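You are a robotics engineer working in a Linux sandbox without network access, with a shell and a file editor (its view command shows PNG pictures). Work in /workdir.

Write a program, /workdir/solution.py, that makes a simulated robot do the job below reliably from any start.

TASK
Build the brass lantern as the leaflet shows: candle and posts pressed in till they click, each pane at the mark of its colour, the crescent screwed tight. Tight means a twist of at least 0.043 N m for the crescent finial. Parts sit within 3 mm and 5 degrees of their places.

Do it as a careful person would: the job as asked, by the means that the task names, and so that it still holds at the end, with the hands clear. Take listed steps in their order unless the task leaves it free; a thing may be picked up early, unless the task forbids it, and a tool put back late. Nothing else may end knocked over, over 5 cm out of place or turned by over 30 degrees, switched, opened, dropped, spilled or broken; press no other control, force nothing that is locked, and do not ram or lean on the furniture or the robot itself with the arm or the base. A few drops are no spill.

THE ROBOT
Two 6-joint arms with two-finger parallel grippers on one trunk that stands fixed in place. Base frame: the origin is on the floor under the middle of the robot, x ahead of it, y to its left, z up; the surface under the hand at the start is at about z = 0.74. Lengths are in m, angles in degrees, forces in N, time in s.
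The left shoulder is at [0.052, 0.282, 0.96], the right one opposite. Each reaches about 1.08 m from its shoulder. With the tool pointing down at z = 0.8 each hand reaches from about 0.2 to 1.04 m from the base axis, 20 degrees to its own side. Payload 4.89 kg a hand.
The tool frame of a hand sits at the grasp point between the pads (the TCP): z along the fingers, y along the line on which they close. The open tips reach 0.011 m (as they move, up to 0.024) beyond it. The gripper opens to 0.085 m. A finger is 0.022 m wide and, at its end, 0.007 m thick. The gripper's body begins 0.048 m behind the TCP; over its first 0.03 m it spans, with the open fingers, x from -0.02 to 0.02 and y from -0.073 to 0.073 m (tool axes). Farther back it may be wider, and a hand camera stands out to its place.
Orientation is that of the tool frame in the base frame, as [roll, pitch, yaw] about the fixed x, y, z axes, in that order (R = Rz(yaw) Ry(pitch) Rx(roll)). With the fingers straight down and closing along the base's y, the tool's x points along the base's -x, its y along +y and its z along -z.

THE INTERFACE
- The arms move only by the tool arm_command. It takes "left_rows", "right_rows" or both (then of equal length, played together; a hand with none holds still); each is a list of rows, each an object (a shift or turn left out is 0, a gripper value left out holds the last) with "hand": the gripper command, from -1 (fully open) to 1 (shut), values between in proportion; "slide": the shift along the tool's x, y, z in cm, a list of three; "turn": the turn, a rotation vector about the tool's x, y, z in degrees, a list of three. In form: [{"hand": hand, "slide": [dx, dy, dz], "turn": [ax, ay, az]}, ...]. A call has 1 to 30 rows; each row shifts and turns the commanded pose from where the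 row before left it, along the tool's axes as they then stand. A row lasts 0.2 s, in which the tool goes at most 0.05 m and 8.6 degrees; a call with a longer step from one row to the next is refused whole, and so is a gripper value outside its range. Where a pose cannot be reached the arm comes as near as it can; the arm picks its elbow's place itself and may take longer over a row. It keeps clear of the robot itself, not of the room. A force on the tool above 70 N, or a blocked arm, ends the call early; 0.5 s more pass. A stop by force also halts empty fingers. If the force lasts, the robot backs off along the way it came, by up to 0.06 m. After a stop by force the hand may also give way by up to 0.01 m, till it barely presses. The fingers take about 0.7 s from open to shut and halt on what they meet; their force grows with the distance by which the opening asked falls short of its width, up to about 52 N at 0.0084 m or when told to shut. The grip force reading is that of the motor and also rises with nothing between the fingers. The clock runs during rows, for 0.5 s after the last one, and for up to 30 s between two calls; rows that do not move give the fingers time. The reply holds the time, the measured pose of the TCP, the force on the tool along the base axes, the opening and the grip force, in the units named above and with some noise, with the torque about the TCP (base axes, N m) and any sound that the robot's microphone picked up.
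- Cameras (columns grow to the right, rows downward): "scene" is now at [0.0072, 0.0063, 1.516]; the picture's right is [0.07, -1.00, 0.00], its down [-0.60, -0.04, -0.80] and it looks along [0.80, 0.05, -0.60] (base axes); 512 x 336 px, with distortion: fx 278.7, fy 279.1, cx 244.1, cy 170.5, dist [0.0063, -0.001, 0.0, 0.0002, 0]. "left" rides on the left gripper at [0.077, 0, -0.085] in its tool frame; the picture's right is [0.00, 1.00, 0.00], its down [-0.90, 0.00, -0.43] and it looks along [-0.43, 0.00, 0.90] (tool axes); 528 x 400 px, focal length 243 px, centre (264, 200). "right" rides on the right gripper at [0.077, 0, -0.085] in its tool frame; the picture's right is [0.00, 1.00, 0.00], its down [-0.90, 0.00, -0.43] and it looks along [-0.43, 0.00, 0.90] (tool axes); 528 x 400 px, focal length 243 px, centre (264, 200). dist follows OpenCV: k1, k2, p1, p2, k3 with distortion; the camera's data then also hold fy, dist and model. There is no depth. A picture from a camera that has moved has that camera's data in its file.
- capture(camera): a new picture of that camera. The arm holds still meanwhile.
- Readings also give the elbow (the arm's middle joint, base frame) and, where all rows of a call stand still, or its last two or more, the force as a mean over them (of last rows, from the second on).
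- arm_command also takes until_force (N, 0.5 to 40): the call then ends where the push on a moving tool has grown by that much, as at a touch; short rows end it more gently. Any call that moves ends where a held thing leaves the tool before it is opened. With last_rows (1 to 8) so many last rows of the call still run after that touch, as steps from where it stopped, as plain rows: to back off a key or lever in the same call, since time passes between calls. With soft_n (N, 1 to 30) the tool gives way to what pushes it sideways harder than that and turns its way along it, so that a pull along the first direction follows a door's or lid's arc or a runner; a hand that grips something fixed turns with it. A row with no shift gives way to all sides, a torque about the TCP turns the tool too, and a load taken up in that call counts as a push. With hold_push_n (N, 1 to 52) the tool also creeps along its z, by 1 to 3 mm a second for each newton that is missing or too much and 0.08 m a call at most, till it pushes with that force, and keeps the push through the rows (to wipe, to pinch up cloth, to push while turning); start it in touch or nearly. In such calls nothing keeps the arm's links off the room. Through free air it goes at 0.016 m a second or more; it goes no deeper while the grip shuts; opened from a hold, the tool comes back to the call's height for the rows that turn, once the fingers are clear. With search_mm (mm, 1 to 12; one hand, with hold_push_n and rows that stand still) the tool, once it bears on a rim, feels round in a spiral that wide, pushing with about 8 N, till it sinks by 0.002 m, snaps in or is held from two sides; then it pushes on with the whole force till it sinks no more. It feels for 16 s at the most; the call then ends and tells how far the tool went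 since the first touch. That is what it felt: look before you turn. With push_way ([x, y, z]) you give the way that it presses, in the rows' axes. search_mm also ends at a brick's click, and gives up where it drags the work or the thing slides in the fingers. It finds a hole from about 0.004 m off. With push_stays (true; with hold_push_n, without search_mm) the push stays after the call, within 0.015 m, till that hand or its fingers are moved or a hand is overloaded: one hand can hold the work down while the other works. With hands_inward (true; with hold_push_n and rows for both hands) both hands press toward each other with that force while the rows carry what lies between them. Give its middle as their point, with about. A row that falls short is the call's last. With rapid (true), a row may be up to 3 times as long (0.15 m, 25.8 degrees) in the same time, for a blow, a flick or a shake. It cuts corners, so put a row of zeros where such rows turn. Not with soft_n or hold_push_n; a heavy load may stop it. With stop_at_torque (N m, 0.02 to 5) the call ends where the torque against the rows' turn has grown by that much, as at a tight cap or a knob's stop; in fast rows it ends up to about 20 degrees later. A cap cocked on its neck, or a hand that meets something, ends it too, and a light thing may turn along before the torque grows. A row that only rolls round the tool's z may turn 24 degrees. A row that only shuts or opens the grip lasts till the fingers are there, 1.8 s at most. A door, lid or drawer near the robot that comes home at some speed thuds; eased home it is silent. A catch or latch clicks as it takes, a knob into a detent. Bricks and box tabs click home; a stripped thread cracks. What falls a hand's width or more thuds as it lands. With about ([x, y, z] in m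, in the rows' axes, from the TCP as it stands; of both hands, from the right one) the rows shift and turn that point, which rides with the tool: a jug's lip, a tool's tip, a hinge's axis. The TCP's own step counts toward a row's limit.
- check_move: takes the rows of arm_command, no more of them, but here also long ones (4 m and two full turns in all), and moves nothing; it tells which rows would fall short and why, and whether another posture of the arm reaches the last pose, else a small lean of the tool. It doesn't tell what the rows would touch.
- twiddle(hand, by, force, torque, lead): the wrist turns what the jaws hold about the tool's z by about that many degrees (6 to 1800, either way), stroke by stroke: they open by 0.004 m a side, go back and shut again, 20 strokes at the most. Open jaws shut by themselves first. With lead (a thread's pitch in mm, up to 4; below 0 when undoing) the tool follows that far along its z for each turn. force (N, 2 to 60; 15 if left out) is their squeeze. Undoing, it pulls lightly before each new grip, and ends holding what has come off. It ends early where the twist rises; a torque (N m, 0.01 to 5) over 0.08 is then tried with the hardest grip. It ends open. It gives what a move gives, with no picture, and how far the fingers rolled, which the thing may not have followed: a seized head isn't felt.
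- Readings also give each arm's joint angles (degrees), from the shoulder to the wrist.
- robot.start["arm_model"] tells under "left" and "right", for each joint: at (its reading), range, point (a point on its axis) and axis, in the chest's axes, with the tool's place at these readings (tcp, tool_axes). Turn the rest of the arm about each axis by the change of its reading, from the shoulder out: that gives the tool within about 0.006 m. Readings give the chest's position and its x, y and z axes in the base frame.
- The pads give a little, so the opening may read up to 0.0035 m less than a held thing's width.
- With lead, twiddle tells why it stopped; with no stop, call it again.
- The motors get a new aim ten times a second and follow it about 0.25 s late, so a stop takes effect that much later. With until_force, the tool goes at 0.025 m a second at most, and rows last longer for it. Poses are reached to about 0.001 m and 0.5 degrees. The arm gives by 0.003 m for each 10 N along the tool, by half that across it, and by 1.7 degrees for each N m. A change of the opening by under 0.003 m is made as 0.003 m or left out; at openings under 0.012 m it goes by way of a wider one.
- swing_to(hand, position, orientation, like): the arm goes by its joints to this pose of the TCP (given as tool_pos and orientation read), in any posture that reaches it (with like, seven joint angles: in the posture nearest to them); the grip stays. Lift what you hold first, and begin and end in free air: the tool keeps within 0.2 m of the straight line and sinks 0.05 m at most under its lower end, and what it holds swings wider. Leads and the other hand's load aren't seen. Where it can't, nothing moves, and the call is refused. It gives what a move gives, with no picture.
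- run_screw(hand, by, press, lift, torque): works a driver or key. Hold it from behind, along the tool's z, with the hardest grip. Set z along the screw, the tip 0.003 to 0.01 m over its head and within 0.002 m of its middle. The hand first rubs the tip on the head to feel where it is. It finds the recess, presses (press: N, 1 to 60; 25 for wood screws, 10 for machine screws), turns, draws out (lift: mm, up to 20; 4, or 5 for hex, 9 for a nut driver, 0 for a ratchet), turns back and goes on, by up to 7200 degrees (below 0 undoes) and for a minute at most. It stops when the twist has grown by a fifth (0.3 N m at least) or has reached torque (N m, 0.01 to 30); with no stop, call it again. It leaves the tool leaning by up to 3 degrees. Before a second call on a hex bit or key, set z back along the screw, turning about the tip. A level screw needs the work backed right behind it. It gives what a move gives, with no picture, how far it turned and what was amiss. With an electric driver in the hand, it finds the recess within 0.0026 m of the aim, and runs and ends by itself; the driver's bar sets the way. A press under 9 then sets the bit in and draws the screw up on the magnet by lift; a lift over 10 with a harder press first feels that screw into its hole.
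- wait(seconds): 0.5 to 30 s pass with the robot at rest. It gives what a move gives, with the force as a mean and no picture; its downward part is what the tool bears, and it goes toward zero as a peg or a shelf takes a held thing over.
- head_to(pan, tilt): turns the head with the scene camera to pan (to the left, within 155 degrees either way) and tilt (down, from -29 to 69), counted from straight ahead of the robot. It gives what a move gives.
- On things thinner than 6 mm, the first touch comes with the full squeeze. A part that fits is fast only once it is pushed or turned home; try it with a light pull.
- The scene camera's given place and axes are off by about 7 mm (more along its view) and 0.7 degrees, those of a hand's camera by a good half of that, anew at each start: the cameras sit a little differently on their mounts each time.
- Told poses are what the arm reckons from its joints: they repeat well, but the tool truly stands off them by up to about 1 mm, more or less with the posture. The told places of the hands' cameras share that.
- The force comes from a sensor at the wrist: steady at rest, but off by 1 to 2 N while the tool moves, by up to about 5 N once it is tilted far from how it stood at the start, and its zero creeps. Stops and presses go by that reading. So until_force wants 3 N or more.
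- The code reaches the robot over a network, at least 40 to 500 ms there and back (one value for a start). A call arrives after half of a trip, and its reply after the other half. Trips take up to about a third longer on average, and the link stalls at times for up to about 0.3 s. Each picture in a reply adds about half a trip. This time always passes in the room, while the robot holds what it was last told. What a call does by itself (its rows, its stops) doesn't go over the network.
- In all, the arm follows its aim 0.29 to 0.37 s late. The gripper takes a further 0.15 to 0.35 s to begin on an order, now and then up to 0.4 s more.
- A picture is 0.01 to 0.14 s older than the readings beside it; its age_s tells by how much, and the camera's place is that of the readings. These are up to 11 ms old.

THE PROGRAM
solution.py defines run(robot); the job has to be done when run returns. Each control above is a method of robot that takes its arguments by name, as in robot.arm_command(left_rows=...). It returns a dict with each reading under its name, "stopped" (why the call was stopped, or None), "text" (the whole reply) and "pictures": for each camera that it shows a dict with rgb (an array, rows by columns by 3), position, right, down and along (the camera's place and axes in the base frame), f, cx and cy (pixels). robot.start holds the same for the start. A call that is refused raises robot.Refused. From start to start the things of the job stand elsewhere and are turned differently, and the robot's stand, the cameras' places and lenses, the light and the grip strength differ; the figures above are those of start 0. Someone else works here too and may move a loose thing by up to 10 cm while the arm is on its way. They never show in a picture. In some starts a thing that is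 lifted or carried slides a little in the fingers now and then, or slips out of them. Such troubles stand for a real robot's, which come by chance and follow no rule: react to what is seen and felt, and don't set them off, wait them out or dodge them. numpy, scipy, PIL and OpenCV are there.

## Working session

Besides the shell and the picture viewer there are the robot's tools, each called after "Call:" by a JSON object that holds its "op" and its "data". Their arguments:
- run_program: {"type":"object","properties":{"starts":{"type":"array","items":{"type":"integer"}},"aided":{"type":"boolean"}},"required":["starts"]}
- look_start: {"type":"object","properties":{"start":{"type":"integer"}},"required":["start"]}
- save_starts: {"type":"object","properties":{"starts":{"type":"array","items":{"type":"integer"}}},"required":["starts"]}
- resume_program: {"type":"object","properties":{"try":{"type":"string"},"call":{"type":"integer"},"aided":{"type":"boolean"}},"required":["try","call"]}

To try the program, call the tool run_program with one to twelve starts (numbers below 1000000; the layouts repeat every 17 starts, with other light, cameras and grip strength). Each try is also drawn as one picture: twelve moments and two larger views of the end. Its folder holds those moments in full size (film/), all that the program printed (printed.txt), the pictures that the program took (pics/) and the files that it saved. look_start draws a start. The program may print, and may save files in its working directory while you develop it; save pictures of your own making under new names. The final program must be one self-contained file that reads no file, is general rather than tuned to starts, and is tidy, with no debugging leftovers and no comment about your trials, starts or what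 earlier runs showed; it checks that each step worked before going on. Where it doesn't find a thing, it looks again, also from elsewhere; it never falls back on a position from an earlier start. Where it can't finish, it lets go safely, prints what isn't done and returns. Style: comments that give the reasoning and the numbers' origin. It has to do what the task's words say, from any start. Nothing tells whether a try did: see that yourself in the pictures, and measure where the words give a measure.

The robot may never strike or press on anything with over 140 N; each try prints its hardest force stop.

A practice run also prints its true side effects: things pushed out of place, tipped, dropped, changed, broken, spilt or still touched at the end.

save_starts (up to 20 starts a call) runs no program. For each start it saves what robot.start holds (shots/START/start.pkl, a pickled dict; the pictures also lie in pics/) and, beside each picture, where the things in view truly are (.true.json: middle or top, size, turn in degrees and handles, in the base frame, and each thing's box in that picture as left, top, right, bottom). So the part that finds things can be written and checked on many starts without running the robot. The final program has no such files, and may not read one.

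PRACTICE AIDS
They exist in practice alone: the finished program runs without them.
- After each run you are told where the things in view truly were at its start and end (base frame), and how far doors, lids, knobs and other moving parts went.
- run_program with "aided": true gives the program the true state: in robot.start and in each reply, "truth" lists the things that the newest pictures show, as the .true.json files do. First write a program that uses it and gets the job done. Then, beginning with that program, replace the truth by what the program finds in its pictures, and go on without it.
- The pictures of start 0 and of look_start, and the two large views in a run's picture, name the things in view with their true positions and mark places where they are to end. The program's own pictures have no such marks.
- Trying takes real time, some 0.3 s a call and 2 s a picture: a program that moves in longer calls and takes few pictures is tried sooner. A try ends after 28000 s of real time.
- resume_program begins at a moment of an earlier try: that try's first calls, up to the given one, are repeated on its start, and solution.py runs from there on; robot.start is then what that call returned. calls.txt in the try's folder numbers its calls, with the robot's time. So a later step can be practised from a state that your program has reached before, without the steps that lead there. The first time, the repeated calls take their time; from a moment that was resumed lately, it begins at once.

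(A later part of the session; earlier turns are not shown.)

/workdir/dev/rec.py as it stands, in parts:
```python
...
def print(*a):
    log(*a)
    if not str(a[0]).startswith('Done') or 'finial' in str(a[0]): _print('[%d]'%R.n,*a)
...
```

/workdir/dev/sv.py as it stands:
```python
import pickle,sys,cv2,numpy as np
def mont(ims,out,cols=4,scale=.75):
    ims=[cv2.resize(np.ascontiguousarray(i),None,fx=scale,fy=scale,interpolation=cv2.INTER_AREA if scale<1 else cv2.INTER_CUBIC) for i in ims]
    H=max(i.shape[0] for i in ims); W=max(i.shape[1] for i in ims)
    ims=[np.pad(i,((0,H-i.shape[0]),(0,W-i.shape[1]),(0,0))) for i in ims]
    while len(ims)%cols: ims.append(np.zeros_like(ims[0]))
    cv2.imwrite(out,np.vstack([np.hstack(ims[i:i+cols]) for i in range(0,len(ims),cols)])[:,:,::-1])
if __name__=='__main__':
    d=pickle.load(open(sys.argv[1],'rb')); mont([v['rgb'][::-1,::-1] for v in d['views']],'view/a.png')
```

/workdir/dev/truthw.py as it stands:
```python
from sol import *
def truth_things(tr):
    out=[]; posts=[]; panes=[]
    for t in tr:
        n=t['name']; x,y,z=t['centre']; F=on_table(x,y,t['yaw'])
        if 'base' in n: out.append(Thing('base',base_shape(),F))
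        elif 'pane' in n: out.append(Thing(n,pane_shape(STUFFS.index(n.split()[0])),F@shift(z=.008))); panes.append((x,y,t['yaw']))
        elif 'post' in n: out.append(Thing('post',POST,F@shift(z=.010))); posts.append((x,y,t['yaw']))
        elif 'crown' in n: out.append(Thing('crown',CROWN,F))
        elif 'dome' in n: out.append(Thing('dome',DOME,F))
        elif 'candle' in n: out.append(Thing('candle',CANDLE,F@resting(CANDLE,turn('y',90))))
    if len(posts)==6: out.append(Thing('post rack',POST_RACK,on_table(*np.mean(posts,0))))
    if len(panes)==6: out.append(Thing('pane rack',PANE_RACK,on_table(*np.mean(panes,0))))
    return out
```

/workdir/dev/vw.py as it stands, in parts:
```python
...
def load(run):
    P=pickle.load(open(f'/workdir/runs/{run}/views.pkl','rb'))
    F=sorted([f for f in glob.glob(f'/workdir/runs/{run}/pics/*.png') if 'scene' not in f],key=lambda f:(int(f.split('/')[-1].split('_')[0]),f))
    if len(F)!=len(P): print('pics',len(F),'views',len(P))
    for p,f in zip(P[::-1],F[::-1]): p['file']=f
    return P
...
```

```bash
cd /workdir; cat src/f_hands.py; cat dev/off.py dev/drop.py dev/rec.py dev/resume.py dev/mkresume.py dev/goon_box.py
```

```text
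# ---------------------------------------------------------------------------------------------
# Gripping, handing over and setting down
# ---------------------------------------------------------------------------------------------

BACKED = shift(z=-0.055)  # from a grasp to where the fingers are clear of the part
CLEAR = 2.5 * MM  # the least gap on the last, guarded stretch; things are known to about 1 mm
LIFT = 0.018 + SLIDE + TIGHT  # out of a rack's 18 mm deep groove, even if the part slides in the fingers
LOW = 0.024  # a carry from which a part falls harmlessly, while the fingers would still pass over the base's rim
FLATTEST = 100  # the tool's least angle from pointing up, at a grip
TOUCH = 4  # N; the force reading wanders by up to 2 N while the tool moves


class Grasp:
    """The tool's pose in a part's frame. It is worked out in a frame with z up: the pads close on a point,
    and the fingertips reach past it until their lowest corner is down to a level."""

    def __init__(self, axes, point, level, width, room, upright=np.eye(4)):
        self.width, self.opening = width * MM, (width + 2 * room) * MM
        corner = 11 * MM * abs(axes[2, 0]) + (self.opening / 2 + 7 * MM) * abs(axes[2, 1])
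        self.overlap = min((point[2] - level - corner) / -axes[2, 2], 26 * MM)
        self.tool = inverse(upright) @ pose(point, axes[:3, :3]) @ shift(z=self.overlap - tip_reach(self.width))
        self.cost = (180 - lean_of(axes)) / 100 + abs(axes[2, 1])  # the straighter from above, the better


@lru_cache(None)
def top_grasps(kind):
    """The grasps with which a part can be put in."""
    point, level, width, room, steepest = kind.top_grip
    spins = range(0, 360, 60) if point[1] else range(0, 180, 180 if width < 6 else ROUND)
    tilts = np.linspace(-steepest, steepest, 2 * -(-steepest // 12) + 1)
    return [Grasp(turn("z", spin + flip) @ turn("y", tilt) @ DOWN,
                  carry(turn("z", spin), point) * MM, level * MM, width, room)
            for spin, flip, tilt in product(spins, (0, 180), tilts)]


def side_grasps(thing):
    """Grasps across a part that lies or leans; a pane is taken across its edges, or over one of them by its faces.
    There are deep ones, and shallow ones for when the part lies on something."""
    if not thing.kind.side_grip or thing.period == ROUND and lean_of(thing.frame) < 15:
        return []
    (alongs, width), axis, grasps = thing.kind.side_grip, thing.frame[:3, 2], []
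    across = np.cross(UP, axis) / np.hypot(*axis[:2]) if thing.period == ROUND else thing.frame[:3, 0]
    lying, ways = pose(axes=np.c_[axis, across, np.cross(axis, across)]), []
    for along, flip in product(alongs, (0, 180)):
        point, rank = carry(thing.frame, [0, 0, along * MM]), alongs.index(along)
        for roll in (0, -8, 8, -15, 15, -28, 28) if thing.period == ROUND else (0, 180):
            ways.append((lying @ turn("z", flip) @ turn("x", roll), point, width, rank))
        for roll in (90, 270) if thing.name == "pane" else ():  # near the edge, as a groove may hide the middle
            upright = lying @ turn("z", flip) @ turn("x", roll)
            ways.append((upright, point + 12 * MM * upright[:3, 2], thing.kind.top_grip[2], rank))
        if thing.name == "finial":  # short enough to be taken from end to end when it lies along something
            ways.append((turn("z", yaw_of(lying) + 90 + flip), thing.middle, thing.shape.corners[:, 2].max() / MM, 3))
    for (upright, point, thickness, rank), tilt in product(ways, range(-70, 71, 14)):
        axes = upright @ turn("y", tilt) @ DOWN
        levels = {max(TABLE + MM, point[2] - depth * MM) for depth in (18, 9, 3.5)}
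        for level in levels if lean_of(axes) > FLATTEST else ():
            grasps.append(Grasp(axes, point, level, thickness, 5.5, thing.frame))
            grasps[-1].cost += 0.3 * rank - 20 * grasps[-1].overlap
    return [grasp for grasp in grasps if grasp.overlap > MM]


def share(given, opening, grasp):
    """Whether a second hand can come to a grasp while the first holds the part."""
    first = padded(hand_balls(given, opening))
    return all(gap_between(first, padded(hand_balls(grasp.tool @ shift(z=-back), grasp.opening)), 0.01) > CLEAR
               for back in (0, 0.02))


class Hands:
    def __init__(self, cell, finder):
        self.cell, self.finder = cell, finder

    def picks(self, thing, grasps):
        """The (arm, grasp) pairs that can take a thing where it is, best first."""
        def cost(option):
            arm, tool = option[0], thing.frame @ option[1].tool
            stretch = np.linalg.norm(tool[:3, 3] - shoulder(arm.side))
            return option[1].cost + 0.2 * arm.effort(tool) + 0.6 * stretch + self.cell.whim()

        spaces = {arm: Space(self.cell, arm, spared=[thing]) for arm in self.cell.arms if not arm.load}
        for arm, grasp in sorted(product(spaces, grasps), key=cost):
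            tool, spaces[arm].floor = thing.frame @ grasp.tool, TABLE - CLEAR
            if lean_of(tool) > FLATTEST and spaces[arm].gap_at(
                    [tool, tool @ shift(z=-0.025), tool @ BACKED, shift(z=0.03) @ tool], grasp.opening) > CLEAR:
                yield arm, grasp

    def close_on(self, arm, thing, grasp):
        """Feels its way to a grasp and grips; backs off again unless the jaws then have the thing's width."""
        cell, goal = self.cell, thing.frame @ grasp.tool
        cell.glide(arm, goal @ shift(z=-0.045))
        if not cell.glide(arm, goal @ shift(z=-0.006), 0.005, until_force=TOUCH):
            cell.glide(arm, goal, 0.002, until_force=TOUCH)
        if apart(arm.tool, goal)[0] < 3 * MM:
            cell.jaws(arm, 0)
            # The pads give, and a flat part reads wider while a groove or the other hand holds it askew.
            excess = 4 * MM if grasp.width < 6 * MM else 2 * MM
            if -3.5 * MM < arm.opening - grasp.width < excess and arm.opening > 2 * MM:
                # They have centred the thing and turned it square to themselves; along them it is where it was.
                x, _, z = carry(inverse(arm.tool), goal[:3, 3])
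                thing.frame = arm.tool @ shift(x, 0, z) @ inverse(grasp.tool)
                arm.hold(thing)
                return True
            cell.jaws(arm, grasp.opening)
        cell.glide(arm, arm.tool @ BACKED, 0.005)
        return False

    def pick(self, arm, thing, grasp, lift=0.03):
        cell, root = self.cell, thing.on or thing
        cell.travel(arm, thing.frame @ grasp.tool @ BACKED, grasp.opening)
        view, guess = cell.look(arm), Guess(cell.group(root), (3, 3, 0, 0, 0, 2))
        fit([guess], [view], cell.things, 9, view_spread=[0.1])
        if root.doubted or (guess.points > 25 and guess.support < SUPPORTED - 0.1):
            guess.undo()
            root.doubted = True
            raise Trouble(f"the {root.name} isn't where it was")
        if not self.close_on(arm, thing, grasp):
            thing.doubted = root.doubted = True
            raise Trouble(f"the grip missed the {thing.name}")
        while root is not thing and lift < LIFT and arm.reaches(shift(z=lift + 4 * MM) @ arm.tool):
            lift += 2 * MM
        cell.glide(arm, shift(z=lift) @ arm.tool, 0.006)

    def drag(self, thing):
        """Draws a low part toward open cloth with the shut fingertips lightly on it; tells whether it could."""
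        cell, skin = self.cell, carry(thing.frame, thing.shape.skin)
        top = skin[np.argmax(skin[:, 2] - 0.3 * np.linalg.norm((skin - thing.middle)[:, :2], axis=1))]
        if thing.name == "finial":  # on the flat of the crescent, as the nut would roll
            top = carry(thing.frame, [0, 0, 28 * MM]) + 2 * MM * UP
        room, touches = TableMap.distance_to([other for other in cell.things if other is not thing]), []
        for arm in cell.arms:
            space = Space(cell, arm, spared=[thing])
            space.floor = TABLE - CLEAR
            for tilt, spin in product(range(-60, 61, 15), range(0, 360, 20)):
                from_tip = shift(0.011 * np.sign(tilt), 0, -tip_reach(0))  # tilted fingers touch with an edge
                tool = shift(*top) @ turn("z", spin) @ turn("y", tilt) @ DOWN @ from_tip
                if not arm.load and top[2] < TABLE + 0.06 and space.gap_at([tool, shift(z=0.03) @ tool], 0) > CLEAR:
                    touches.append((abs(tilt) / 100 + 0.2 * arm.effort(tool) + cell.whim(), space, tool))
        room = cv2.dilate(room, np.ones((5, 5)))  # it may brush along what it lies against
        ways = [np.r_[spot - thing.middle[:2], 0] for spot in self.finder.clear_spots(thing, thing.middle[:2])]
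        if thing.name in ("post", "candle"):  # across its axis it would roll out from under the fingers
            axis = thing.frame[:3, 2] * [1, 1, 0]
            ways = [axis * (way @ axis) for way in sorted(ways, key=lambda way: abs(np.cross(way, axis)[2]) > 0.015)]
        for way in (way * min(1, 0.16 / np.linalg.norm(way)) for way in ways if np.linalg.norm(way) > 0.04):
            shifts = [shift(*step) for step in np.linspace(np.zeros(3), way, 13)]
            overlaps = [(room[TableMap.cells(carry(step, skin))] == 0).sum() for step in shifts]
            for _, space, tool in sorted(touches, key=lambda touch: touch[0]) if max(overlaps) == overlaps[0] else ():
                if space.gap_at([step @ tool for step in shifts], 0) > CLEAR:
                    arm, thing.doubted = space.arm, True
                    cell.jaws(arm, 0)
                    cell.travel(arm, shift(z=0.03) @ tool)
                    cell.glide(arm, shift(z=-0.005) @ tool, 0.003, until_force=TOUCH)
                    cell.glide(arm, shift(*way) @ arm.tool, 0.005,
                               hold_push_n=TOUCH, push_way=(-arm.tool[2, :3]).tolist())
                    cell.glide(arm, shift(z=0.03) @ arm.tool, 0.005)
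                    return True
        return False

    def let_go(self, arm, opening):
        """The jaws first open a crack and wait, which catches a part that the pads have set swaying."""
        arm.load = None
        self.cell.command(arm, [jaw_row(min(arm.opening + 4.6 * MM, opening))] + 3 * STILL)
        self.cell.jaws(arm, opening)
        self.cell.glide(arm, arm.tool @ BACKED)

    def measure(self, arm, reference, rough, lantern=None):
        """Finds how the load sits in the hand from both cameras, in the frame that the reference arm reckons with,
        and tells whether it was made out. The pads centre it and keep it square to themselves. Most often it is
        still as it was gripped; else it has slid, which it can do only downward, or has swung between the pads."""
        cell, thing = self.cell, arm.load
        views, pivot = [cell.look(reference), cell.look(reference.other)], arm.tool @ shift(z=0.012)
        if lantern and lantern.doubted:
            raise Trouble("the base has been moved")
        expected, trials = arm.tool @ (arm.gripped if rough else arm.in_hand), []
        starts = [(0, 0, (1, 1, 0.7, 3, 4, 6) if rough else (0.7, 0.7, 0.7, 0.4, 0.4, 1))]
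        if rough:
            starts += [(slide, 0, (2, 1, 3, 3, 6, 6)) for slide in (5, 12, 19)]
            starts += [(0, swing, (3, 1, 3, 3, 6, 6)) for swing in (-10, 10, -20, 20, -32, 32)]
        flat = (1, 0.4, 1, 0.2, 1, 0.1) if arm.opening < 6 * MM else 1  # a flat part lies quite flat on the pads
        for slide, swing, spread in starts:
            thing.frame = shift(z=-slide * MM) @ pivot @ turn("y", swing) @ inverse(pivot) @ expected
            guess = Guess([thing], np.multiply(spread, flat), pivot)
            others = [Guess(cell.group(lantern), (2, 2, 0, 0, 0, 1))] if lantern else []
            fit([guess] + others, views, cell.things, 8 if rough else 4, view_spread=[0.1, 1.2])
            rise = (thing.frame @ inverse(expected) @ pivot)[2, 3] - pivot[2, 3]
            odds = 1 if not trials else 0.97 if rise < -MM else 0.8
            trials.append((odds * guess.merit, guess.points > 25 and guess.support < SUPPORTED - 0.1, thing.frame))
        _, belied, frame = max(trials, key=lambda trial: trial[0])
        thing.frame = expected if belied else frame
        arm.in_hand = inverse(arm.tool) @ thing.frame
        return not belied

    def meeting(self, giver, thing, given, grasp):
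        """A pose of the part at which the hands can meet in a V: low, and over a clear part of the table."""
        taker, one, other = giver.other, given[:3, 2], grasp.tool[:3, 2]
        up, across = -(one + other) / np.linalg.norm(one + other), (one - other) / np.linalg.norm(one - other)
        vee = inverse(pose(thing.shape.middle, np.c_[np.cross(across, up), across, up]))
        spaces = [Space(self.cell, arm, spared=[thing]) for arm in (giver, taker)]
        spots = [(x, y) for x, y in self.finder.clear_spots(thing, (0.72, 0), pitch=16) if x < 0.9 and abs(y) < 0.3]
        options = product(enumerate(spots), (0.1, 0.14, 0.19, 0.25), (0, -35, 35), (0, -20, 20))

        def cost(option):
            (rank, _), height, yaw, lean = option
            return rank / 150 + height + (abs(yaw) + abs(lean)) / 1000 + 0.3 * self.cell.whim()

        for (_, (x, y)), height, yaw, lean in sorted(options, key=cost):
            place = shift(x, y, TABLE + height) @ turn("z", yaw) @ turn("y", lean)
            frame = place @ turn("z", 90 - 90 * giver.side) @ vee
            tools = [[tool, tool @ BACKED] for tool in (frame @ given, frame @ grasp.tool)]
            if (all(arm.reaches(tool) for arm, pair in zip((giver, taker), tools) for tool in pair)
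                    and all(space.gap_at(pair, 0.06) > 0.02 for space, pair in zip(spaces, tools))):
                return frame
        return None

    def hand_over(self, giver, grasp, frame):
        cell, taker, thing = self.cell, giver.other, giver.load
        cell.travel(giver, frame @ inverse(giver.in_hand))
        cell.travel(taker, thing.frame @ grasp.tool @ BACKED, grasp.opening)
        if not self.measure(giver, taker, rough=True) or not share(inverse(giver.in_hand), giver.opening, grasp):
            raise Trouble(f"the {thing.name} has shifted in the {giver.name} hand")
        if not self.close_on(taker, thing, grasp):
            raise Trouble(f"the {taker.name} hand missed the {thing.name}")
        self.let_go(giver, giver.opening + 0.016)

    def rack_places(self, arm):
        """The load's two handiest places in its rack from which it can be taken again from above, each with
        a feel to both sides, as a berth has less than 1 mm to spare."""
        thing, places = arm.load, []

        def effort(place):
            return arm.effort(place @ inverse(arm.in_hand))

        for stand, berth in self.cell.vacant(thing):
            tools = [berth @ grasp.tool @ BACKED for grasp in top_grasps(thing.kind)]
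            reached = any(either.reaches(tool) for either in self.cell.arms for tool in tools)
            if reached and stand is not self.finder.base:
                turns = [berth @ turn("z", angle) for angle in range(0, 360, thing.period)]
< truncated lines 239-430 >
...Xyzlc25pdsVH7E9Wyv0nvvX+TPkuZfPspa7SpNL0E2PJY93HOmh8ZZQ41riend+rSoyvSovhRgLMfy/rWw0Ie53YnrHH/EbVkL+39fm3aEt+53rKnd5i7ngyXvzb8ics5fPNw/P3PDgfPlG+S9k8e6mrNKk0/cQY85jycBpfGiWOJa5n5zePy0mMr0qLIgP+VdY/Wcqf6sW3Jy7l7p0Pzu3bYu8p32Vpnb3UVZpUmn5i+DxCHlHjS6PEscT17PxeVGJ8WVrcSoB7ZT3sdWB71z3mujE86s03lfJHlfL4gQfnHynfN6Xz7OWu0vSJodL0sTHnseSxanxplDiWuJ6d36tKjC9Ii04C2LI+qpR/3/E9pXx954Pz4QPl+7Z0nr3cVZpUmr55jMNQYawwCS4FR2ZKts5eN5eVLl+RLDfSopMLXhLhmSVC+Mcn+o/IgtuSfPZyV8lTyXsqcBV8hSC4FByZObJ1/sp5YrH0FZF0K2aKQBkkSl5FlCx/eTYRPyhELiQCVGTPBBXZ8yBWmCssgkvBkZkjW+evnFeWZ18QZbfiqQgiJxH0iiLI33n6Mrxf+Dyd5lCtVq3+jbAWSE1hMoyCS0HNzJGtC6ycV1Z5j9F2jdraKmOUaHpl0TTfeXvlI0LpyTSIardq92+EqYKr4AWXgiMzR7bOXzmvrPoeo/WO6jflh0/STa+um7aHSw500ke10vPIEJVvle/fCKFCrDALLgVHZo5snb9yXln4PUbubYVvq4OSTr9OOsVOKn1cLx165PxbQiX8qqASfh4sFdYC0yC4EhyZucnW+SvnlcXfQyTfXgIln36vfNpk96GVPi6YDkFy/j2hGn5VUA0/D8YKUwUnuBQcmTmydf7KeSc8pfr7suaTfrp7/Db9NNVVQC8G/V0wHYLk/HtCNfyqoBp+HvgKoUIUXAqOzBzZOn/lvLD6+5Lmk36SfmL9tC2jocI7BFNdfeffE6rhlwXV8PNgrrBUWAWXgiMzR7bOXzmvrP4+p/mkn6Sf/qmfNtX0XsFkVMn5N4Zq+AVBNfw0SNtHhrHCJLgUHJmp2Tp/5by0+vu45pN+kn56v37yb+8TTEaVnH9jqIZfD1TDTwRXwVcIgkvBkZkjW+evnFdWfx/SfNJP0k+f1U83qokEk1El598YquEXBNXw8yBWmCssgkvBkZkjW+evnFdWf+/VfNJP0k8P0E/bCronmJ5DlaiGq4b/RlgL+KHCKLgU1Mwc2brAynll9fdvzSf9JP30WP0U3+4IpqdQJarhquG/EaYKroIXXAqOzBzZOn/lvLL6+7vmk36SfvpO/bSJ9EMwPYUqUQ1XDf+NECrECrPgUnBk5sjW+SvnldXfXc0n/ST99DP6aVtpVTBdXpWohquG/0ZYKqwFwiC4EhyZucnW+SvnldWf0XypQkg/ST/9uH5ayuq7kSbn3x2q4dcC1fDzYKwwVXCCS8GRmSNb56+cd8JTqr+jBmzF4fn1k7+OhJJ++ox+8nVFnn93qIZfC1TDzwNfIVSIgkvBkZkjW+evnBdWfzdyb/tIvRW0rbRt76Ikt/bf5G0lMOVjUy17M5/0F1u13v/V4fQX+798liprqrB/zl9TxU2V98/JS6rEqSL/OXP+c+KcKnWq2H/Oi6mCp0r+57wUw2RYqqLpSUT6Nid9wZNekkkvGqdfbKUfcW0/hE+X3mxNF/5zjUs9hJKC+rSCms++NVTFrwiq4ufBXGGpsAouBUdmjmydv3JeWf9tJevZFdT2ZODtgl/jSUE9QEGdf5Ooil8GVMVPg7QtZBgrTIJLwZGZmq3zV86r6r9t59/eOEnW71+bpAqxv1KerN9/GZXysTfq2b4sS3+x/6t56S/2f6Qj/cX+z8Wmvxj+/MX65w/WP+evf05f/py9/Dl5+XPu8ufU+c+Z858T5z/nxfTQ6M95Kf8pism0VKdS8UxVNJXTVFdTgU2VNpXcVHtTEU7V+NovQklBPUpBnX+7qIpfAFTFTwRXwVcIgkvBkZkjW+evnNfTf9um/7QK6nleJZeCeqiCOv/GURVXFf+1ECvMFRbBpeDIzJGt81fOy+m/vRpsRWkrT6ka7C/JvsjL5FJQL6ugzr97VMVPBFXx82AtkF6/yDAK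LgU1M0e2LrByXkr/SUFJQT2/glIV/6WgKn4eTBVcBS+4FByZObJ1/sp5Ff0nBSUF9UoKSlX894Gq+HkQKsQKs+BScGTmyNb5K+f59Z8UlBTUayooVfHfBari58FSYS2QXmsVXAeOzNxk6/yV89z6TwpKCurVFZSq+G8BVfHzYKwwVXCCS8GRmSNb56+cd8L19J8U1MmHFNQPKihV8V8AquLnga8QKkTBpeDIzJGt81fOE+o/KaivK5IHHFJQP6ygVMVfHFTFz4O5wlJhFVwKjswc2Tp/5TyZ/pOCkoL63QpKVfxlQVX8NEi3e4axwiS4FByZqdk6f+U8kf6TgpKCepOCct97l6mKq4r/RnAVfIUguBQcmTmydf7KeQr9JwUlBSUFZRWUqviLgar4eRArzBUWwaXgyMyRrfNXzsX1nxSUFJQU1H0FpSr+QqAqfh6sGab0T8dnGAWXgpKZI1tXWDkX1n9SUFJQUlDvUVCq4i8BquLnwVTBVfCCS8GRmSNb56+ca+o/KSgpKCmojykoVfFnB1Xx8yBUiBVmwaXgyMyRrfNXzsX0nxSUFJQU1GcVlKr4U4Oq+HmwVFgLjIPgSnBk5iZb56+cK+k/KSgpKCmorysoVfHnBFXx82CsMFVwgkvBkZkjW+evnHfCd+s/KSgpKCmoRyooVfGnA1Xx88BXCBWi4FJwZObI1vkr53T9JwUlBSUF9T0KSlX8qUBV/DyYKywVVsGl4MjMka3zV86p+k8KSgpKCuq7FZSq+JOAqvhpkO7fDGOFSXApODJTs3X+yjlN/0lBSUFJQf2cglIVvzyoip8IroKvEASXgiMzR7bOXzkn6D8pKCkoKagzFJSq+KVBVfw8iBXmCovgUnBk5sjW+SvnR/WfFJQUlBTUuQpKVfyyoCp+HqwFtg14h1FwKaiZObJ1gZXzY/pPCkoKSgrqKgpKVfyCoCp+HkwVXAUvuBQcmTmydf7K+Qn9JwUlBSUFdT0FpSp+LVAVPw9ChVhhFlwKjswc2Tp/5Xyv/pOCkoKSgrqyglIVvw6oip8HS4W1gB8EV4IjMzfZOn/lfJ/+k4KSgpKCeg4FpSp+BVAVPw/GClMFJ7gUHJk5snX+ynknfEz/SUFJQT32kIL6fgWlKq4q/mvBVwgVouBScGTmyNb5K+fB+k8KSgrqOw4pqJ9RUDelXFVcVfz3wFxhqbAKLgVHZo5snb9yHqj/pKCkoKSgXkFBufaOP3/3+R2gKn4apLsxw1hhElwKjszUbJ2/ch6k/6SgpKCkoF5LQcV6x5+/+/wKUBU/EVwFXyEILgVHZo5snb9yvqz/pKCkoKSgXlVBradvPL8IVMXPg1hhrrAILgVHZo5snb9yPqn/0h0vBSUFJQX1WxTU+VvQy4Oq+HmwFkgbRIZRcCmomTmydYGV83H9t93sUlBSUFJQv05Bnb8PvTKoip8HUwVXwQsuBUdmjmydv3I+ov/2+1wKSgpKCur3KqgLbEYvCqri50GoECvMgkvBkZkjW+evnPdCusWloKSgpKCkoE7fjF4UVMXPg6XCWmAeBFeCIzM32Tp/5bwDpKCkoOCQgvr1Cur8vemlQFX8PBgrTBWc4FJwZObI1vkr568gBSUFdfeQgpKCOnuDei1QFT8PfIVQIQouBUdmjmydv3LuQrqnpaCkoO4eUlBSUGWjuMB+9QKgKn4ezBWWCqvgUnBk5sjW+SuHQApKCkoKSgrqowrq/J3ruUFV/DRI91aGscIkuBQcmanZOn/lWJCCkoKSgpKC+ryCOn8Pe1ZQFT8RXAVfIQguBUdmjmydv3IqSEFJQUlBSUG9PUBBnb+bPSWoip8HscJcYRFcCo7MHNk6f+VsIAUlBSUFJQX1WAV1/r72ZKAqfh6sBdKNn2EUXApqZo5sXWDlSEFJQUlBSUF9l4I6f4d7HlAVPw+mCq6CF1wKjswc2Tpz0UhBSUFJQUlBvX27grpAgXwKUBU/D0KFWGEWXAqOzBzZOmu9SEFJQUlBSUH9pII6v0peHVTFz4OlwprBDYPgQnBk5jZbJywVKSgpKCkoKahzFNT5pfLCoCp+HowVpgpOcCk4MnNk6ydXiRSUFNQjDykoKai3TyioK9TLa4Kq+HngK4QKUXApODJzZOvHFsggBSUFJQUlBXUZBXV+0bwcqIqfB3OFpcIquBQcmTmy9RNrQwpKCkoKSgrqigrq/Mp5JVAVPw3SnZJhrDAJLgVHZmq2vnttSEFJQUlBSUFdW0GdXj4vAqriJ4Kr4CsEwaXgyMyRrW9bEVJQUlBSUFJQz6KgLlBDzwdV8fMgVpgrLIJLwZGZI1vfshikoKSgpKCkoJ5PQZ1fSFXFfymsBdKdnGEUXApqZo5sPXwdSEFJQUlBSUE9s4I6v5qqiv8+mCq4Cl5w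KTgyc2TrcUtACkoKSgrqTQrqJRTUBUqqqvivglAhVpgFl4IjM0e2HpN9KSgpKCmoNymoF1NQ59dVVfHfAkuFtcC+pQiuAkdmbrL15cRLQUlBSUFJQb2ugjq/uKqK/wIYK0wVnOBScGTmyNYXci4FJQUlBSUF9RsU1AUq7E+Aqvh54CuEClFwKTgyc2Trk+lO95sUlBSUFJQU1O9RUOeXWVXxl4W5wlJhFVwKjswc2fp4pqWgpKDO1k5SUFJQZymo82utqvgLQlr3GcYKk+BScGSmZutjmZaCkoKSgpKCkoI6veCqir8auAq+QhBcCo7MHNl6Z36loKSgpKCkoKSgDgV1gaqrKv46ECvMFRbBpeDIzJGtd6RWCkoKSgpKCkoKihTU+aVXVfwlYC2Q7ssMo+BSUDNzZOsfWZWCkoKSgpKCkoL6u4I6v/6qij87TBVcBS+4FByZObJ1L6FSUFJQUlBSUFJQ71VQFyjCquJPDKFCrDALLgVHZo5sUS6loKSgpKCkoKSgPq6gzq/EquLPCUuFtUDaKgTXgSMzN9kyaZSCkoIapKCkoKSg3j6voM4vx6riTwdjhamCE1wKjswc2aoZlIKSgpKCkoKSgnqMgrpATf44qIqfB75CqBAFl4IjM0e2tuSlu0cKSgpKCkoKSgrqkQrq/MKsKv4kMFdYKqyCS8GRmbnmTQpKCupNCkoKSgrq7bsU1PnVWVX88pBWcYaxwiS4FNTM7HmTgpKCkoKSgpKC+gkFdXqJVhW/NrgKvkIQXAp8yZYUlBSUFJQUlBTUzyqoC9RpVfGrQqwwV1gEl4ItUVJQUlBSUFJQUlBnKajzi7Wq+AVhLZDusgyj4CIgBSUFJQUlBSUFdRUFdX7FVhW/FkwVXAUvuABIQUlBSUFJQUlBXU1BXaBsq4pfBkKFWGEWnAtSUFJQUlBSUFJQF1ZQ59duVfErwFJhLZC2AME5IAUlBSUFJQUlBfUcCur8Aq4qfjKMFaYKTnAGpHxIQUlBSUFJQUlBPY+CUhX/1eArhApR8MMgBSUFJQUlBSUF9bQKSlX8l8JcYamwCn4OpKCkoKSgpKCkoF5AQamK/zbwaU1mGCtMgh8AKSgpKCkoKSgpqBdTUKrivwpcBV8hCL4bpKCkoKSgpKCkoF5SQamKCwTfClJQUlBSUFJQUlBSUAKB4BMgBSUFJQUlBSUF9XoKSiAQ/BBIQUlBSUFJQUlBrS+ioAQCwQ+DFJQUlBSUFJQU1HMrKIFAcBpIQUlBSUFJQUlBPaOCEggE54MUlBSUFJQUlBTU8ygogUBwLZCCkoKSgpKCkoK6uoISCAQXBSkoKSgpKCkoKSh/SQUlEAiuDlJQUlBSUFJQUlBXUlACgeCZQApKCkoKSgpKCup8BSUQCJ4SpKCkoKSgpKCkoM5SUAKB4LlBCkoKSgpKCkoK6mcVlEAgeB2QgpKCkoKSgpKCWt++X0EJBIIXBCkoKag3KahHKagUy3QLpNimGP/5byn1aQ2kxZBWRVoeaZ2kBZNWTlpCaS2lRZVWV1pmab2lhZdWYFqK25rcVmdap+OwrY1tlaT1ktbzOG6mbatpS9a2wra1lv7CbetvW4npL9I9M/ptnW7epL8I2yre1nP6i7it8W21p79I9+U4b/fCdldsAdjulO2eSX+x3d3bfZ7u+Cnd+9Ow3W/bnZfuwS1mW9C2qG3LbFtvaeFNaQVObrunt7s7/YXf7vjt3k9/Ebb9YNsZ0l+ktT3Fbd/YdpD0F/O2q2z7S/qLZdtztt0n/UW6a6bt38Ha/k3RdEe5Ydu5tj0s7Wbjtq9t2Uy3Q7ov3bTtf9tOmP7Cbbvjtk+mv/Db3rntoukvUpZd2G6pqe6xAoHgVUEKSgrqP1JQn1RQaSFtdflNCkoK6q1RUINAIPgVIAUlBSUF9V4FteU+LZG0sNJyTIs4Lf10w/wZf/5bWo1pWab1mRZqWrFp6aY1nBZzWtVpead1nhZ8WvnpFkj3Qrop0t2RbpN0v6QbZ0y30JhupjHdVmO6wcbNmC07W5q2fKXEjSmDY0rlmHI6puSOKcuj38xPf+G3xKa/SEtiTGtjTItkTKtlTMtmTOtnTAtpTCtqTEtrXLY1kf5i2SKQ/iKtwzEtyDGtzCkt0Skt1mnYZGa6EcdtOaV1lZb3tOnOTXimxT+l22BKN8SUbo3Jb8/20l+kG2dKt9CUbqYp3VZTusGmdKtN6aab0u03pRtxmrfHgekv0m06pRt2SrfulG7iKd3OU7qxp3SLu3Szu3Tbu7QBuLQVuLQpuLQ9uHHTw+nWSLl1W3K37G7pTfl1KcEuZdilFLuUYxc2CR3qfioQCH4TSEFJQUlB3VdQWxZS2lKypaCkoFBBeYFA8HtBCkoKSgqqV1BeL5PrZfK6D959mVwg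EPxykH6SfpJ+6iSU9JP00339JBAIBBWkn6SfpJ+kn6Sf/qmfBAKBoAfpJ+mnIP30Jv0k/YT6SSAQCP4C0k/ST5P0k/ST9NOtfhIIBIJ3gvST9JP0k/ST9JNAIBB8AqSfpJ/OVk7ST9JPJ+ongUAg+DxIP0k/nX5IP0k//bR+EggEggeA9JP0k/ST9NMv0U8CgUDwYJB+kn6SfpJ+emn9JBAIBN8F0k/ST9JP0k8vqJ8EAoHg20H6SfpJ+kn66WX0k0AgEPwoSD9JP0k/ST89uX4SCASCc0D6SfpJ+kn66Sn1k0AgEJwM0k/ST9JP0k9PpJ8EAoHgQiD9JP0k/ST9dHn9JBAIBFcE6SfpJ+kn6aeL6ieBQCC4Nkg/ST9JP0k/XUo/CQQCwXOA9JP00yMP6Sfpp0/qJ4FAIHhGkH6SfpJ+kn46TT8JBALBM4P0k/ST9JP00w/rJ4FAIHgJkH6SfpJ+kn76Ef0kEAgELwfST9JP0k/ST9+onwQCgeB1QfpJ+kn6Sfrp4fpJIBAIfgFIP0k/ST9JPz1IPwkEAsEvA+kn6SfpJ+mnL+kngUAg+K0g/ST9JP0k/fQJ/SQQCAQC6SfpJ+kn6ad36yeBQCAQVJB+kn66e0g/ST/lHUIgEAgEBNJP0k/ST9JPqJ8EAoFA8HeQfpJ+kn6SfrrRTwKBQCB4J0g/ST9JP0k/CQQCgeAzIP0k/ST99Gv1k0AgEAi+AtJP0k/ST79MPwkEAoHgISD9JP0k/fQr9JNAIBAIHg7ST9JP0k8vrJ8EAoFA8H0g/ST9JP30cvpJIBAIBD8B0k/ST9JPL6KfBAKBQPCjIP0k/fRNh/TTz+gngUAgEJwG0k/ST9JPT6ifBAKBQHA+SD9JP0k/PY1+EggEAsGFQPpJ+kn66eL6SSAQCAQXBekn6Sfpp0vqJ4FAIBBcHaSfpJ+kn66hn8ZyQwoEAoHgKUD6SfpJ+ulU/TTX21AgEAgETwbST9JP0k8/qp+mesuFegcKBAKB4BlB+kn6Sfrp+/XTsJQbzSopgUAgEDwtSD9JP0k/fYd+cvWmim93lJRAIBAInhqkn6SfpJ8eo5/mKqKGt78pKYFAIBC8AKQ3MvZdXvpJ+kn66cP6aawiKp2XrM1KKr1tiEpKIBAIBC8Ah3Ra684v/ST9JP30b/20cdsnjqEVUcfjqENJjQKBQCB4Meikkyufq6WfpJ+kn4x+murt4OvdsbzdeRzVfLEnEAgEgheDu9JpqxpbmdiqhvST9NMv1U+xLv31rVdS4a1/HEVKSiAQCASvB++QTltN2SqJ9JP00y/QT9uqn+qCT/9hF1GHktpWiXkcRV/sCQQCgeBF4UPSKf2HrbpIP0k/vZp+Sqck825F1PYkyr31SooeR8EXewKBQCB4afi4dNrqzFZxpJ+kn55dP41vjYjaPhfMb39TUu/4Yi8KBAKB4NXhC9IpbvVoExzpP0g/ST89i35Kp4S5Lt9DSbm35nGUUVLTW/84ir7YEwgEAsHLw4ekU/qLvc4Y6ZT+IqS/8KmS+MT5dLJP57lUYlw6xaW/ndKfTZtGSX+R/pG+Mf0jM2Nqkj6mJp9j6lQ1pnYLY/q5YHrlPb2xlb51TA/NkvBLxiezU/lK9qaHBMnQ9AAhibtUEpNpqVymupkKaKqkqaSm2pqKbKq20k+/TT8lbhdR26I9lBQ9jvrkF3sCgUAg+BXwIem0f2G3VZyt9lTptD962urW8+inVHZT/U2FWPrp9ngt/bStyO2x6PrWK6m7j6M++cWeQCAQCH4HfFI6bbVnq1HbU6dDOm0la6tlW1VLXKq0o9tqXpogFeFxEyybYtnq81aoh61ypr9InT7H1M85dVtIPwlPL7yn93PTOybpuVn6wJ9MTyUs2ZzKWyp2ydZUCJORSdkl65JdSdElQZf0XJJzSc0lMZe03Cbl0qWTcZtt0k/Pr5+Gsg53MU9KalvXm4fmcdQnv9gTCAQCwW+Dr0inrR6l/7AXqq1kpan2V5+eST9ttqYL/7mG9NNT6idf11w6b5Pw+5OobVn6t0ZJbTJpePvPo77YEwgEAsFvg8dIp/Qf9qdOW/HaythW0J7w1XEv9fRU6mmssIn1UFfh8TBqW7eHjnrw13oCgUAg+HWw1YBPCqfjcdMhnLbitZWxraBt5S5d6HnU01Wkk9TT39TTlrK5rq5DR21rzzyKWspCffiXekEgEAgEvxa+IpxSYbl52FSF0/7Eaatv6S9uvrbbXhuXepJ6+rB62pbOlrXtW9d9TYW3Wx216fX7OurRX+kJBAKB4PfCY4RT+g83D5sO4bQ9LDDCKf2H/Ud3Uk9ST39XT64umG3pbKtreOt1VHzrH0V971d6AoFAIPjFsFWDBwqnrYxtBW0rbX8XTuk/3LQskHqSeqrq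aVscVkJt3S6Wt0ZHHRKqfRT1jV/pRYFAIBAIbho5PVA4pf+wV7r0H/4hnOoP7happ1+tnrbVEOri2CTUtpKmtzs6arP5Z7/SEwgEAoGAO2B+UjgdD5sO4bS9vLJVv/QX/xROfu+WKfH0a8TTkpfA1jE1r4htbaTlY59EGRl1wjd6AoFAIBDcb3/5Wd1kvqQ7dNNWB7eK+G/dtNx0Gpd2elXtFA79dKOh6CnURb7NEwgEAoEgw/acaasVDxRN5gu6QzRttfE9omnKLTJnCafXEU7pH+BJjVC3jPtWQPEDqIt8jycQCAQCQYZNMv214eWXJNNW+LY6uP2Hz0gml/9lO8mmZ5VNLveLjznTJJ/mK35/JxAIBALBLWwfvw+9tNWPrZKk//olvbSVu6KXtl/QzblAfkYuzfkfA5ZkeiLJlLKZ/lnnlNntiVPIT51updM1v7YTCAQCgaCH47FS1UrvaW35gd/LFa3k9iqZquWHtdKU//G6VXrp4nrJ5yzG/KipaKbyuKnopkt+WxcEAoFAIECgL+AOpZQqyReU0u0XcEUpzblmflQppVod8z/1++e89Dp7eicrfb+YHpcl8Zc8Sr5ILf24Wlr2f5g5Za+qppgzu4JquuCXdJNAIBAIBPfhkEmmAdNjZNJw8zCpyKTxEzIpFekpy6T1vlRKRTA5kpSepNK3SqWUIZ+zNRvJ5NqHTJf+ck4gEAgEgr8BaaRUXT7fpJI0ks9VcviiRkpfvMWskf78bXr5Kr1xkp6PpccDyZtUDDc3kp3bzwGTS9JJD9JJcc9M1UouZ63opdU8XrrRS1f7Ui4KBAKBQPAeMG8kHQop/YdPdqM0ryRtCmnJNdN/USFNWSEt/1BJyYfNyD/Xl0r6qkqaWqWUXh5L2WrUkn2yVNRSvNqXcU4gEAgEgvfA3e/XDnm0laKtKH1YHtWHR0UeTXsRTcX0w/JovJFHMcuj6T3vJXkppE8ppHn/ljMlYkuIyy+KkVJ6ku/gBAKBQCB4D/xQa0mXq+WQpVHMFfWj0mjO7yDdSqP1iV7bfhp55LJEijcy6fZh0o1Meo6v3maBQCAQCD4Gd4XRVnu2UrT9hy8Io+brtCKMhk8II5e/Ulvz12oxf7XmJI6+Lo6WLJBGI5Jm8xzpyb5x8wKBQCAQfAxIFaX/8D1tIkvro6+IovlGEE1ZFJV3jpLlEkYfEEZTfhQXcrBvBZLLyYggkJ7iizaBQCAQCD4BP94MsrQ4+ooiSoavb50iuuSb2JdTRTE/c1v34JI6Skl41u/XFoFAIBAIPgt39NDtV2ZFD80Pavk43vQy+qweSmajHvKSRPck0ZRjGHJM15uHRkUaPfW3akEgEAgEgs/C37XQ8I19HUOutR/VQkUHbT+vS4ZfVgtdQg7Nb/WR2iaLiiS6fVo08NOiZ/ouTSAQCASCr8G/dJD/pt6N415wP6yDNqO3mn9dGXS6EnI5WCloWRF1D4me/Puz7VU3DQ0Njd8+/lbA3Q+0FvxEAd+r93UL+Gk1POVyD1FXytc7pfxZv++JGhoaGhrbeM8vduI3tr77cPnea/dFy/c5FdwXXWPquPk4/hJfUGhoaGho7ONftfvmufm39mb7QO0+v0ZfqHwPRc7cFnH8JP7sD9UHDQ0NDY3bcanmYc9cuc8p3kNXwl/wYfqsoaGhodGMj5Rt93PtrZ6tbJ9ZuWv9fsWH6BoaGhoa7XhvzZ7eTmjA5J+lZp9ftoeXe3g+amhoaGjQUIuglyjafel+4ofmi4aGhoYGjo+Ua/9bu9g8R8Wudfv28/azPSzX0NDQ0Lg/Plqrl9/VaeWZqvXw1M/INTQ0NDTuj88W6ulXdFR5slrdV+zl8o/Gt9WnoaGhoXF/pL3yo1V6fPsljVOeslDXcv0MT8SjhoaGhsY/R9ozP1qiy4foUqKHF+yP8sRVeniKJ+EaGhoaGv8eac8c1AbltWp0X6kv9AR80NDQ0NB4z1C3k5ct0EMp01d68j1raGhoaLx7pL0z7aFfKc3j2ws1NXmd6jxc6om3hoaGhsb7RyrM6l3yorV56Cr0CU+6Rw0NDQ2ND41BLUpevDAPpTz7E55wLxoaGhoaHx7lQ3Iuyb+3E8nfjycuysMpD7Y1NDQ0ND4+Uj1Ww5F/Hc9dkvfjB59na2hoaGh8fJRn1cvv7ivy9+MV6vF+fP9jbA0NDQ2NT47ykbhU4uHXtQ/5+/E6xXh4+87H11FDQ0ND49PDPppefluXkL8fL1WK9+MbHls7DQ0NDY0vDXokPakIv71kHd4P97jH1RoaGhoaXxq/uefH34+XLcLD2yMeU88aGhoaGg8Ztv7Ov73+vr12Cd6P20L8wcfTXkNDQ0PjIeO2+JbC635x8X37DfV3Pz7xWFpDQ0ND42HjtzXq+PvxW2rv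8KGn0YuGhoaGxkMHPmn+jWX37VdV3v14x0PooKGhoaHx0NHVXP/2um03/n78urK7H3959qyhoaGh8fgx/NoHy7fHL625Az1zXnXo0PHrD5WFdPzeyrAfpj7o0KFDx28vC2+qDPvhdOjQoePmOH1TOvn4H39Kw3/9X//Pf/23PwXif49+Go7/pWdu/9sfcvbr7f/+x//3/wNK82cj')))
_init=Job.__init__
def init(self,robot):
    robot.start=dict(robot.start,pictures={h:robot.capture(camera=h)['pictures'][h] for h in ('left','right')}); _init(self,robot); c=self.cell; f=self.finder
    for t,(nm,col,F,on,d) in zip(c.things,S['state']):
        t.frame,t.on,t.colour,t.doubted=np.array(F),c.things[on] if on is not None else None,col,False
        if col: t.shape=pane_shape(col)
        t.home=t.clicked=t.on is self.base
    f.marks=S['marks']; self.base.shape,self.base.period=base_shape(tuple(f.marks)),360
    for a in c.arms: a.eye.mount,a.eye.cloth_hue=np.array(S['eyes'][a.name][0]),S['eyes'][a.name][1]
    c.floor,c.backdrop,c.to_edge,(c.left,c.right)=TABLE,np.array(S['backdrop']),np.array(S['to_edge'])*MM,S['lr']
Job.__init__=init; Job.build=lambda self:go_on(self)
# mkresume.py RUN n  -> dev/resume.py : embeds what the program knew at that moment; define go_on(job) in a further dev file
from rp import *
import json
import base64,zlib
run,n=sys.argv[1],int(sys.argv[2]); job=replay(run,n); c=job.cell; P=[p for p in job.P if p['n']<=n]
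S=dict(state=P[-1]['state'],marks=pickle.load(open(f'../runs/{run}/state_base.pkl','rb'))['marks'],eyes={p['h']:(p['mount'].tolist(),[float(x) for x in p['hue']]) for p in P},
       backdrop=c.backdrop.round(3).tolist(),to_edge=(c.to_edge*1e3).astype(np.uint8 if c.to_edge.max()<.255 else np.uint16).tolist(),lr=(float(c.left),float(c.right)))
S['state']=[(a,None if b is None else int(b),F.tolist(),on,bool(d)) for a,b,F,on,d in S['state']]; S['marks']=[int(m) for m in S['marks']]
open('resume.py','w').write('''
import base64,zlib,json
S=json.loads(zlib.decompress(base64.b64decode(%r)))
_init=Job.__init__
def init(self,robot):
    robot.start=dict(robot.start,pictures={h:robot.capture(camera=h)['pictures'][h] for h in ('left','right')}); _init(self,robot); c=self.cell; f=self.finder
    for t,(nm,col,F,on,d) in zip(c.things,S['state']):
        t.frame,t.on,t.colour,t.doubted=np.array(F),c.things[on] if on is not None else None,col,False
        if col: t.shape=pane_shape(col)
        t.home=t.clicked=t.on is self.base
    f.marks=S['marks']; self.base.shape,self.base.period=base_shape(tuple(f.marks)),360
    for a in c.arms: a.eye.mount,a.eye.cloth_hue=np.array(S['eyes'][a.name][0]),S['eyes'][a.name][1]
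    c.floor,c.backdrop,c.to_edge,(c.left,c.right)=TABLE,np.array(S['backdrop']),np.array(S['to_edge'])*MM,S['lr']
Job.__init__=init; Job.build=lambda self:go_on(self)
'''%base64.b64encode(zlib.compress(json.dumps(S).encode())).decode())
def go_on(job):
    f=job.finder; job.to_do=['panes']
    left=[p for p in f.panes if p.on is not job.base]
    free=[k for k,s in enumerate(PANE_SEATS) if all(apart(job.base.frame@s,p.frame)[0]>.01 for p in f.panes if p.on is job.base)]
    left_sorted=sorted(left,key=lambda p:p.middle[0]); log([(p.middle*1e3,p.on and p.on.name,p.colour) for p in left_sorted])
    job.add_all(left,[PANE_SEATS[k] for k in free],[f.marks[k] for k in free]); job.done('panes')
```

```bash
cd /workdir/dev; export OMP_NUM_THREADS=1 OPENBLAS_NUM_THREADS=1; cat off.py | head -40; cat sol.py | head; cat drop.py; tail -30 ../runs/041_start158/printed.txt | cut -c1-200; python - <<'E'
from vw import *
P=load('041_start158')
print([(p['n'],p['h'][0]) for p in P if p['n']>405])
E
```

```text
import build,pickle,glob,time,sys; build.load()
from sol import *
from truthw import *
from sv import mont
np.set_printoptions(precision=2,suppress=True,linewidth=170)
SIDE={'right':1,'left':-1}
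def survey_views(f):
    d=pickle.load(open(f,'rb')); eyes={v['h']:Eye(v['rgb']) for v in d['views'][:2]}; V=[]
    for v in d['views']:
        s=SIDE[v['h']]; T=pose(v['p'],v['R']); O=pose(*v['other'])
        V.append(View(eyes[v["h"]],T,np.vstack([arm_balls(s,joints_for(s,T),v['w'])[1],arm_balls(-s,joints_for(-s,O),.085)[1]]),v["rgb"])); V[-1].rgb=v['rgb']
    return V,eyes,d['truth']
def overlay(view,things,which=None,scale=3,crop=None,mask=False):
    im=cv2.resize(view.raw,None,fx=scale,fy=scale,interpolation=cv2.INTER_CUBIC); P=[]
    if mask:
        m=cv2.resize(np.isfinite(view.robot_depth).astype(np.uint8),None,fx=scale,fy=scale,interpolation=cv2.INTER_NEAREST); im[m>cv2.erode(m,np.ones((3,3)))]=(255,0,255)
    for t in which or things:
        o=Outline(view,view.camera,t,things)
        if not len(o.points): continue
        off,w=pick_edges(o.scan(view,3),np.zeros(len(o.points)),1); P.append(o.pixels)
        for p,a,b in zip(o.pixels,off,w):
            q=((p+.5)*scale-.5).round().astype(int); im[q[1]:q[1]+2,q[0]:q[0]+2]=(255,255,255) if b>.5 and abs(a)<1 else (0,255,255) if b>.5 else (255,0,255)
    if crop and P:
        P=np.vstack(P); c=(P.min(0)+P.max(0))/2; lo=(np.clip(c-crop,0,np.array([528,400])-2*crop)*scale).astype(int); im=im[lo[1]:lo[1]+2*crop*scale,lo[0]:lo[0]+2*crop*scale]
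    return im[::-1,::-1]
def classes(view):
    col=np.array([(0,70,70),(255,220,0),(255,128,200),(255,255,255),(255,0,0),(0,255,0),(60,60,255)],np.float32)
    return np.clip(np.einsum('khw,kc->hwc',view.eye.likeness(view.rgb)[:7],col),0,255).astype(np.uint8)[::-1,::-1]
LAY={'base':([(base_shape(),np.eye(4))],60),'post rack':([(POST_RACK,np.eye(4))]+[(POST,h) for h in POST_HOLES],180),'pane rack':([(PANE_RACK,np.eye(4))]+[(pane_shape(),h) for h in PANE_GROOVES],180),
 'crown':([(CROWN,np.eye(4))],60),'dome':([(DOME,np.eye(4))],60),'candle':([(CANDLE,resting(CANDLE,turn('y',90)))],360),'finial':([(FINIAL,resting(FINIAL,turn('x',-105)))],360)}
def pkl_view(f,eyes):
    d=pickle.load(open(f,'rb')); h=list(d['pictures'])[0]; rgb=d['pictures'][h]['rgb']; B=[]; T={}
    for k,s in SIDE.items():
        T[k]=pose(d[k+'_tool_pos'],Rotation.from_euler('xyz',d[k+'_orientation'],degrees=True).as_matrix()); B.append(arm_balls(s,joints_for(s,T[k]),d[k+'_width'])[1])
    if h not in eyes: eyes[h]=Eye(rgb)
    v=View(eyes[h],T[h],np.vstack(B),rgb); v.rgb=rgb; v.tools=T; return v
def resid(views,thing,things,key,minn=6):
    R={}
    for v in views:
        o=Outline(v,v.camera,thing,things)
"""Builds the brass lantern in the leaflet's order: base, candle, posts, panes, crown, dome, crescent.

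The parts are known as simple solids. The hand cameras find them on the green table and measure
them again before every grip and every insertion. The base is first set where both hands reach it
from straight above; one hand then works while the other lends its camera from the side.

Lengths are in m (the solids in mm), angles in degrees, forces in N. A pose is a 4 x 4 matrix.
"""
import heapq
from contextlib import suppress
# ---- dev only: lets each listed part go once at a random point of its way
DROP={'post':.45,'pane':.55,'candle':.5,'crown':.5,'dome':.5,'finial':.5}; STOP_AFTER=None
DICE=None; SEEN=set(); _go=Cell.go
def go(self,arm,goal,thorough=False):
    global DICE
    if DICE is None: DICE=np.random.default_rng(int(abs(R.start['left_tool_pos'][0]*1e4+R.start['pictures']['left']['rgb'].sum())))
    t=arm.load
    if t and id(t) not in SEEN and t.name in DROP and len(t.berths)>(t.name in('post','pane')):
        way=route(Space(self,arm,beside=arm.other.balls()),goal,self.dice if thorough else None)
        if way:
            SEEN.add(id(t))
            if DICE.random()<DROP[t.name]:
                s=np.cumsum([apart(a,b)[0] for a,b in zip([arm.tool]+way,way)]); k=int(np.searchsorted(s,DICE.random()*s[-1]))
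                rows,last=[],arm.tool
                for tool in way[:k+3]:
                    for ahead in line(last,tool,ROW_SLIDE):
                        step,last=step_between(last,ahead),ahead; rows.append({"slide":(100*step[:3]).tolist(),"turn":np.degrees(step[3:]).tolist()})
                rows[max(len(rows)-4,0)].update(jaw_row(arm.opening+.008))
                log('DROP',t.name,'at %d of %d (%.2f of %.2f m)'%(k,len(way),s[k],s[-1]),(way[k]@arm.in_hand)[:3,3]*1e3)
                arm.load=None; self.command(arm,rows+[{}]*2); arm.load=t; self.jaws(arm,0); log('DROP failed')
    return _go(self,arm,goal,thorough)
Cell.go=go
_add=Job.add
def add(self,thing,seat):
    try: _add(self,thing,seat)
    except BoxedIn as e: print('BOXED',e); raise
    except Trouble as e:
        print('FAILED',thing.name,e); arm=self.cell.holder(thing)
        if arm: arm.load=None; self.cell.jaws(arm,.085)
        if thing.doubted: self.cell.things.remove(thing)
Job.add=add
[126] ODD {'heard': 'thud'}
[127] Trying again: the post slipped out of the left hand.
[203] Trying again: the post slipped out of the left hand.
[278] Trying again: the post slipped out of the left hand.
[419] Trying again: the post slipped out of the left hand.
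[527] FAILED post the post can't be found
[537] Trying again: the pane slipped out of the right hand.
[610] Trying again: the pane slipped out of the right hand.
[831] Trying again: the dome slipped out of the right hand.
[976] Done: finial.
[(409, 'l'), (410, 'r'), (412, 'l'), (424, 'l'), (426, 'l'), (428, 'l'), (430, 'l'), (432, 'l'), (434, 'l'), (436, 'l'), (438, 'l'), (440, 'l'), (442, 'l'), (445, 'r'), (447, 'r'), (449, 'r'), (451, 'r'), (453, 'r'), (455, 'r'), (458, 'l'), (460, 'l'), (462, 'l'), (464, 'l'), (466, 'l'), (468, 'l'), (470, 'l'), (472, 'l'), (474, 'l'), (476, 'l'), (479, 'r'), (481, 'r'), (483, 'r'), (485, 'r'), (487, 'r'), (489, 'r'), (491, 'r'), (493, 'r'), (495, 'r'), (497, 'r'), (499, 'r'), (501, 'r'), (504, 'l'), (506, 'l'), (508, 'l'), (510, 'l'), (512, 'l'), (514, 'l'), (517, 'r'), (519, 'r'), (521, 'r'), (523, 'r'), (525, 'r'), (527, 'r'), (530, 'r'), (541, 'r'), (543, 'r'), (545, 'r'), (547, 'r'), (549, 'r'), (551, 'r'), (553, 'r'), (555, 'r'), (558, 'r'), (568, 'l'), (569, 'r'), (581, 'l'), (582, 'r'), (585, 'l'), (586, 'r'), (598, 'l'), (599, 'r'), (602, 'r'), (614, 'r'), (616, 'r'), (618, 'r'), (620, 'r'), (622, 'r'), (624, 'r'), (626, 'r'), (628, 'r'), (631, 'r'), (640, 'l'), (641, 'r'), (653, 'l'), (654, 'r'), (657, 'l'), (658, 'r'), (668, 'l'), (669, 'r'), (672, 'r'), (683, 'r'), (684, 'l'), (687, 'r'), (688, 'l'), (700, 'l'), (701, 'r'), (703, 'r'), (711, 'r'), (712, 'l'), (715, 'r'), (716, 'l'), (728, 'l'), (729, 'r'), (731, 'r'), (740, 'r'), (741, 'l'), (744, 'r'), (745, 'l'), (763, 'l'), (764, 'r'), (766, 'r'), (773, 'r'), (774, 'l'), (777, 'r'), (778, 'l'), (789, 'l'), (790, 'r'), (793, 'l'), (802, 'l'), (803, 'r'), (806, 'l'), (807, 'r'), (819, 'l'), (820, 'r'), (823, 'r'), (834, 'r'), (836, 'r'), (838, 'r'), (840, 'r'), (843, 'r'),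 (852, 'r'), (853, 'l'), (856, 'r'), (857, 'l'), (868, 'l'), (869, 'r'), (872, 'r'), (881, 'l'), (882, 'r'), (894, 'l'), (895, 'r'), (898, 'l'), (899, 'r'), (975, 'l'), (976, 'r')]
```

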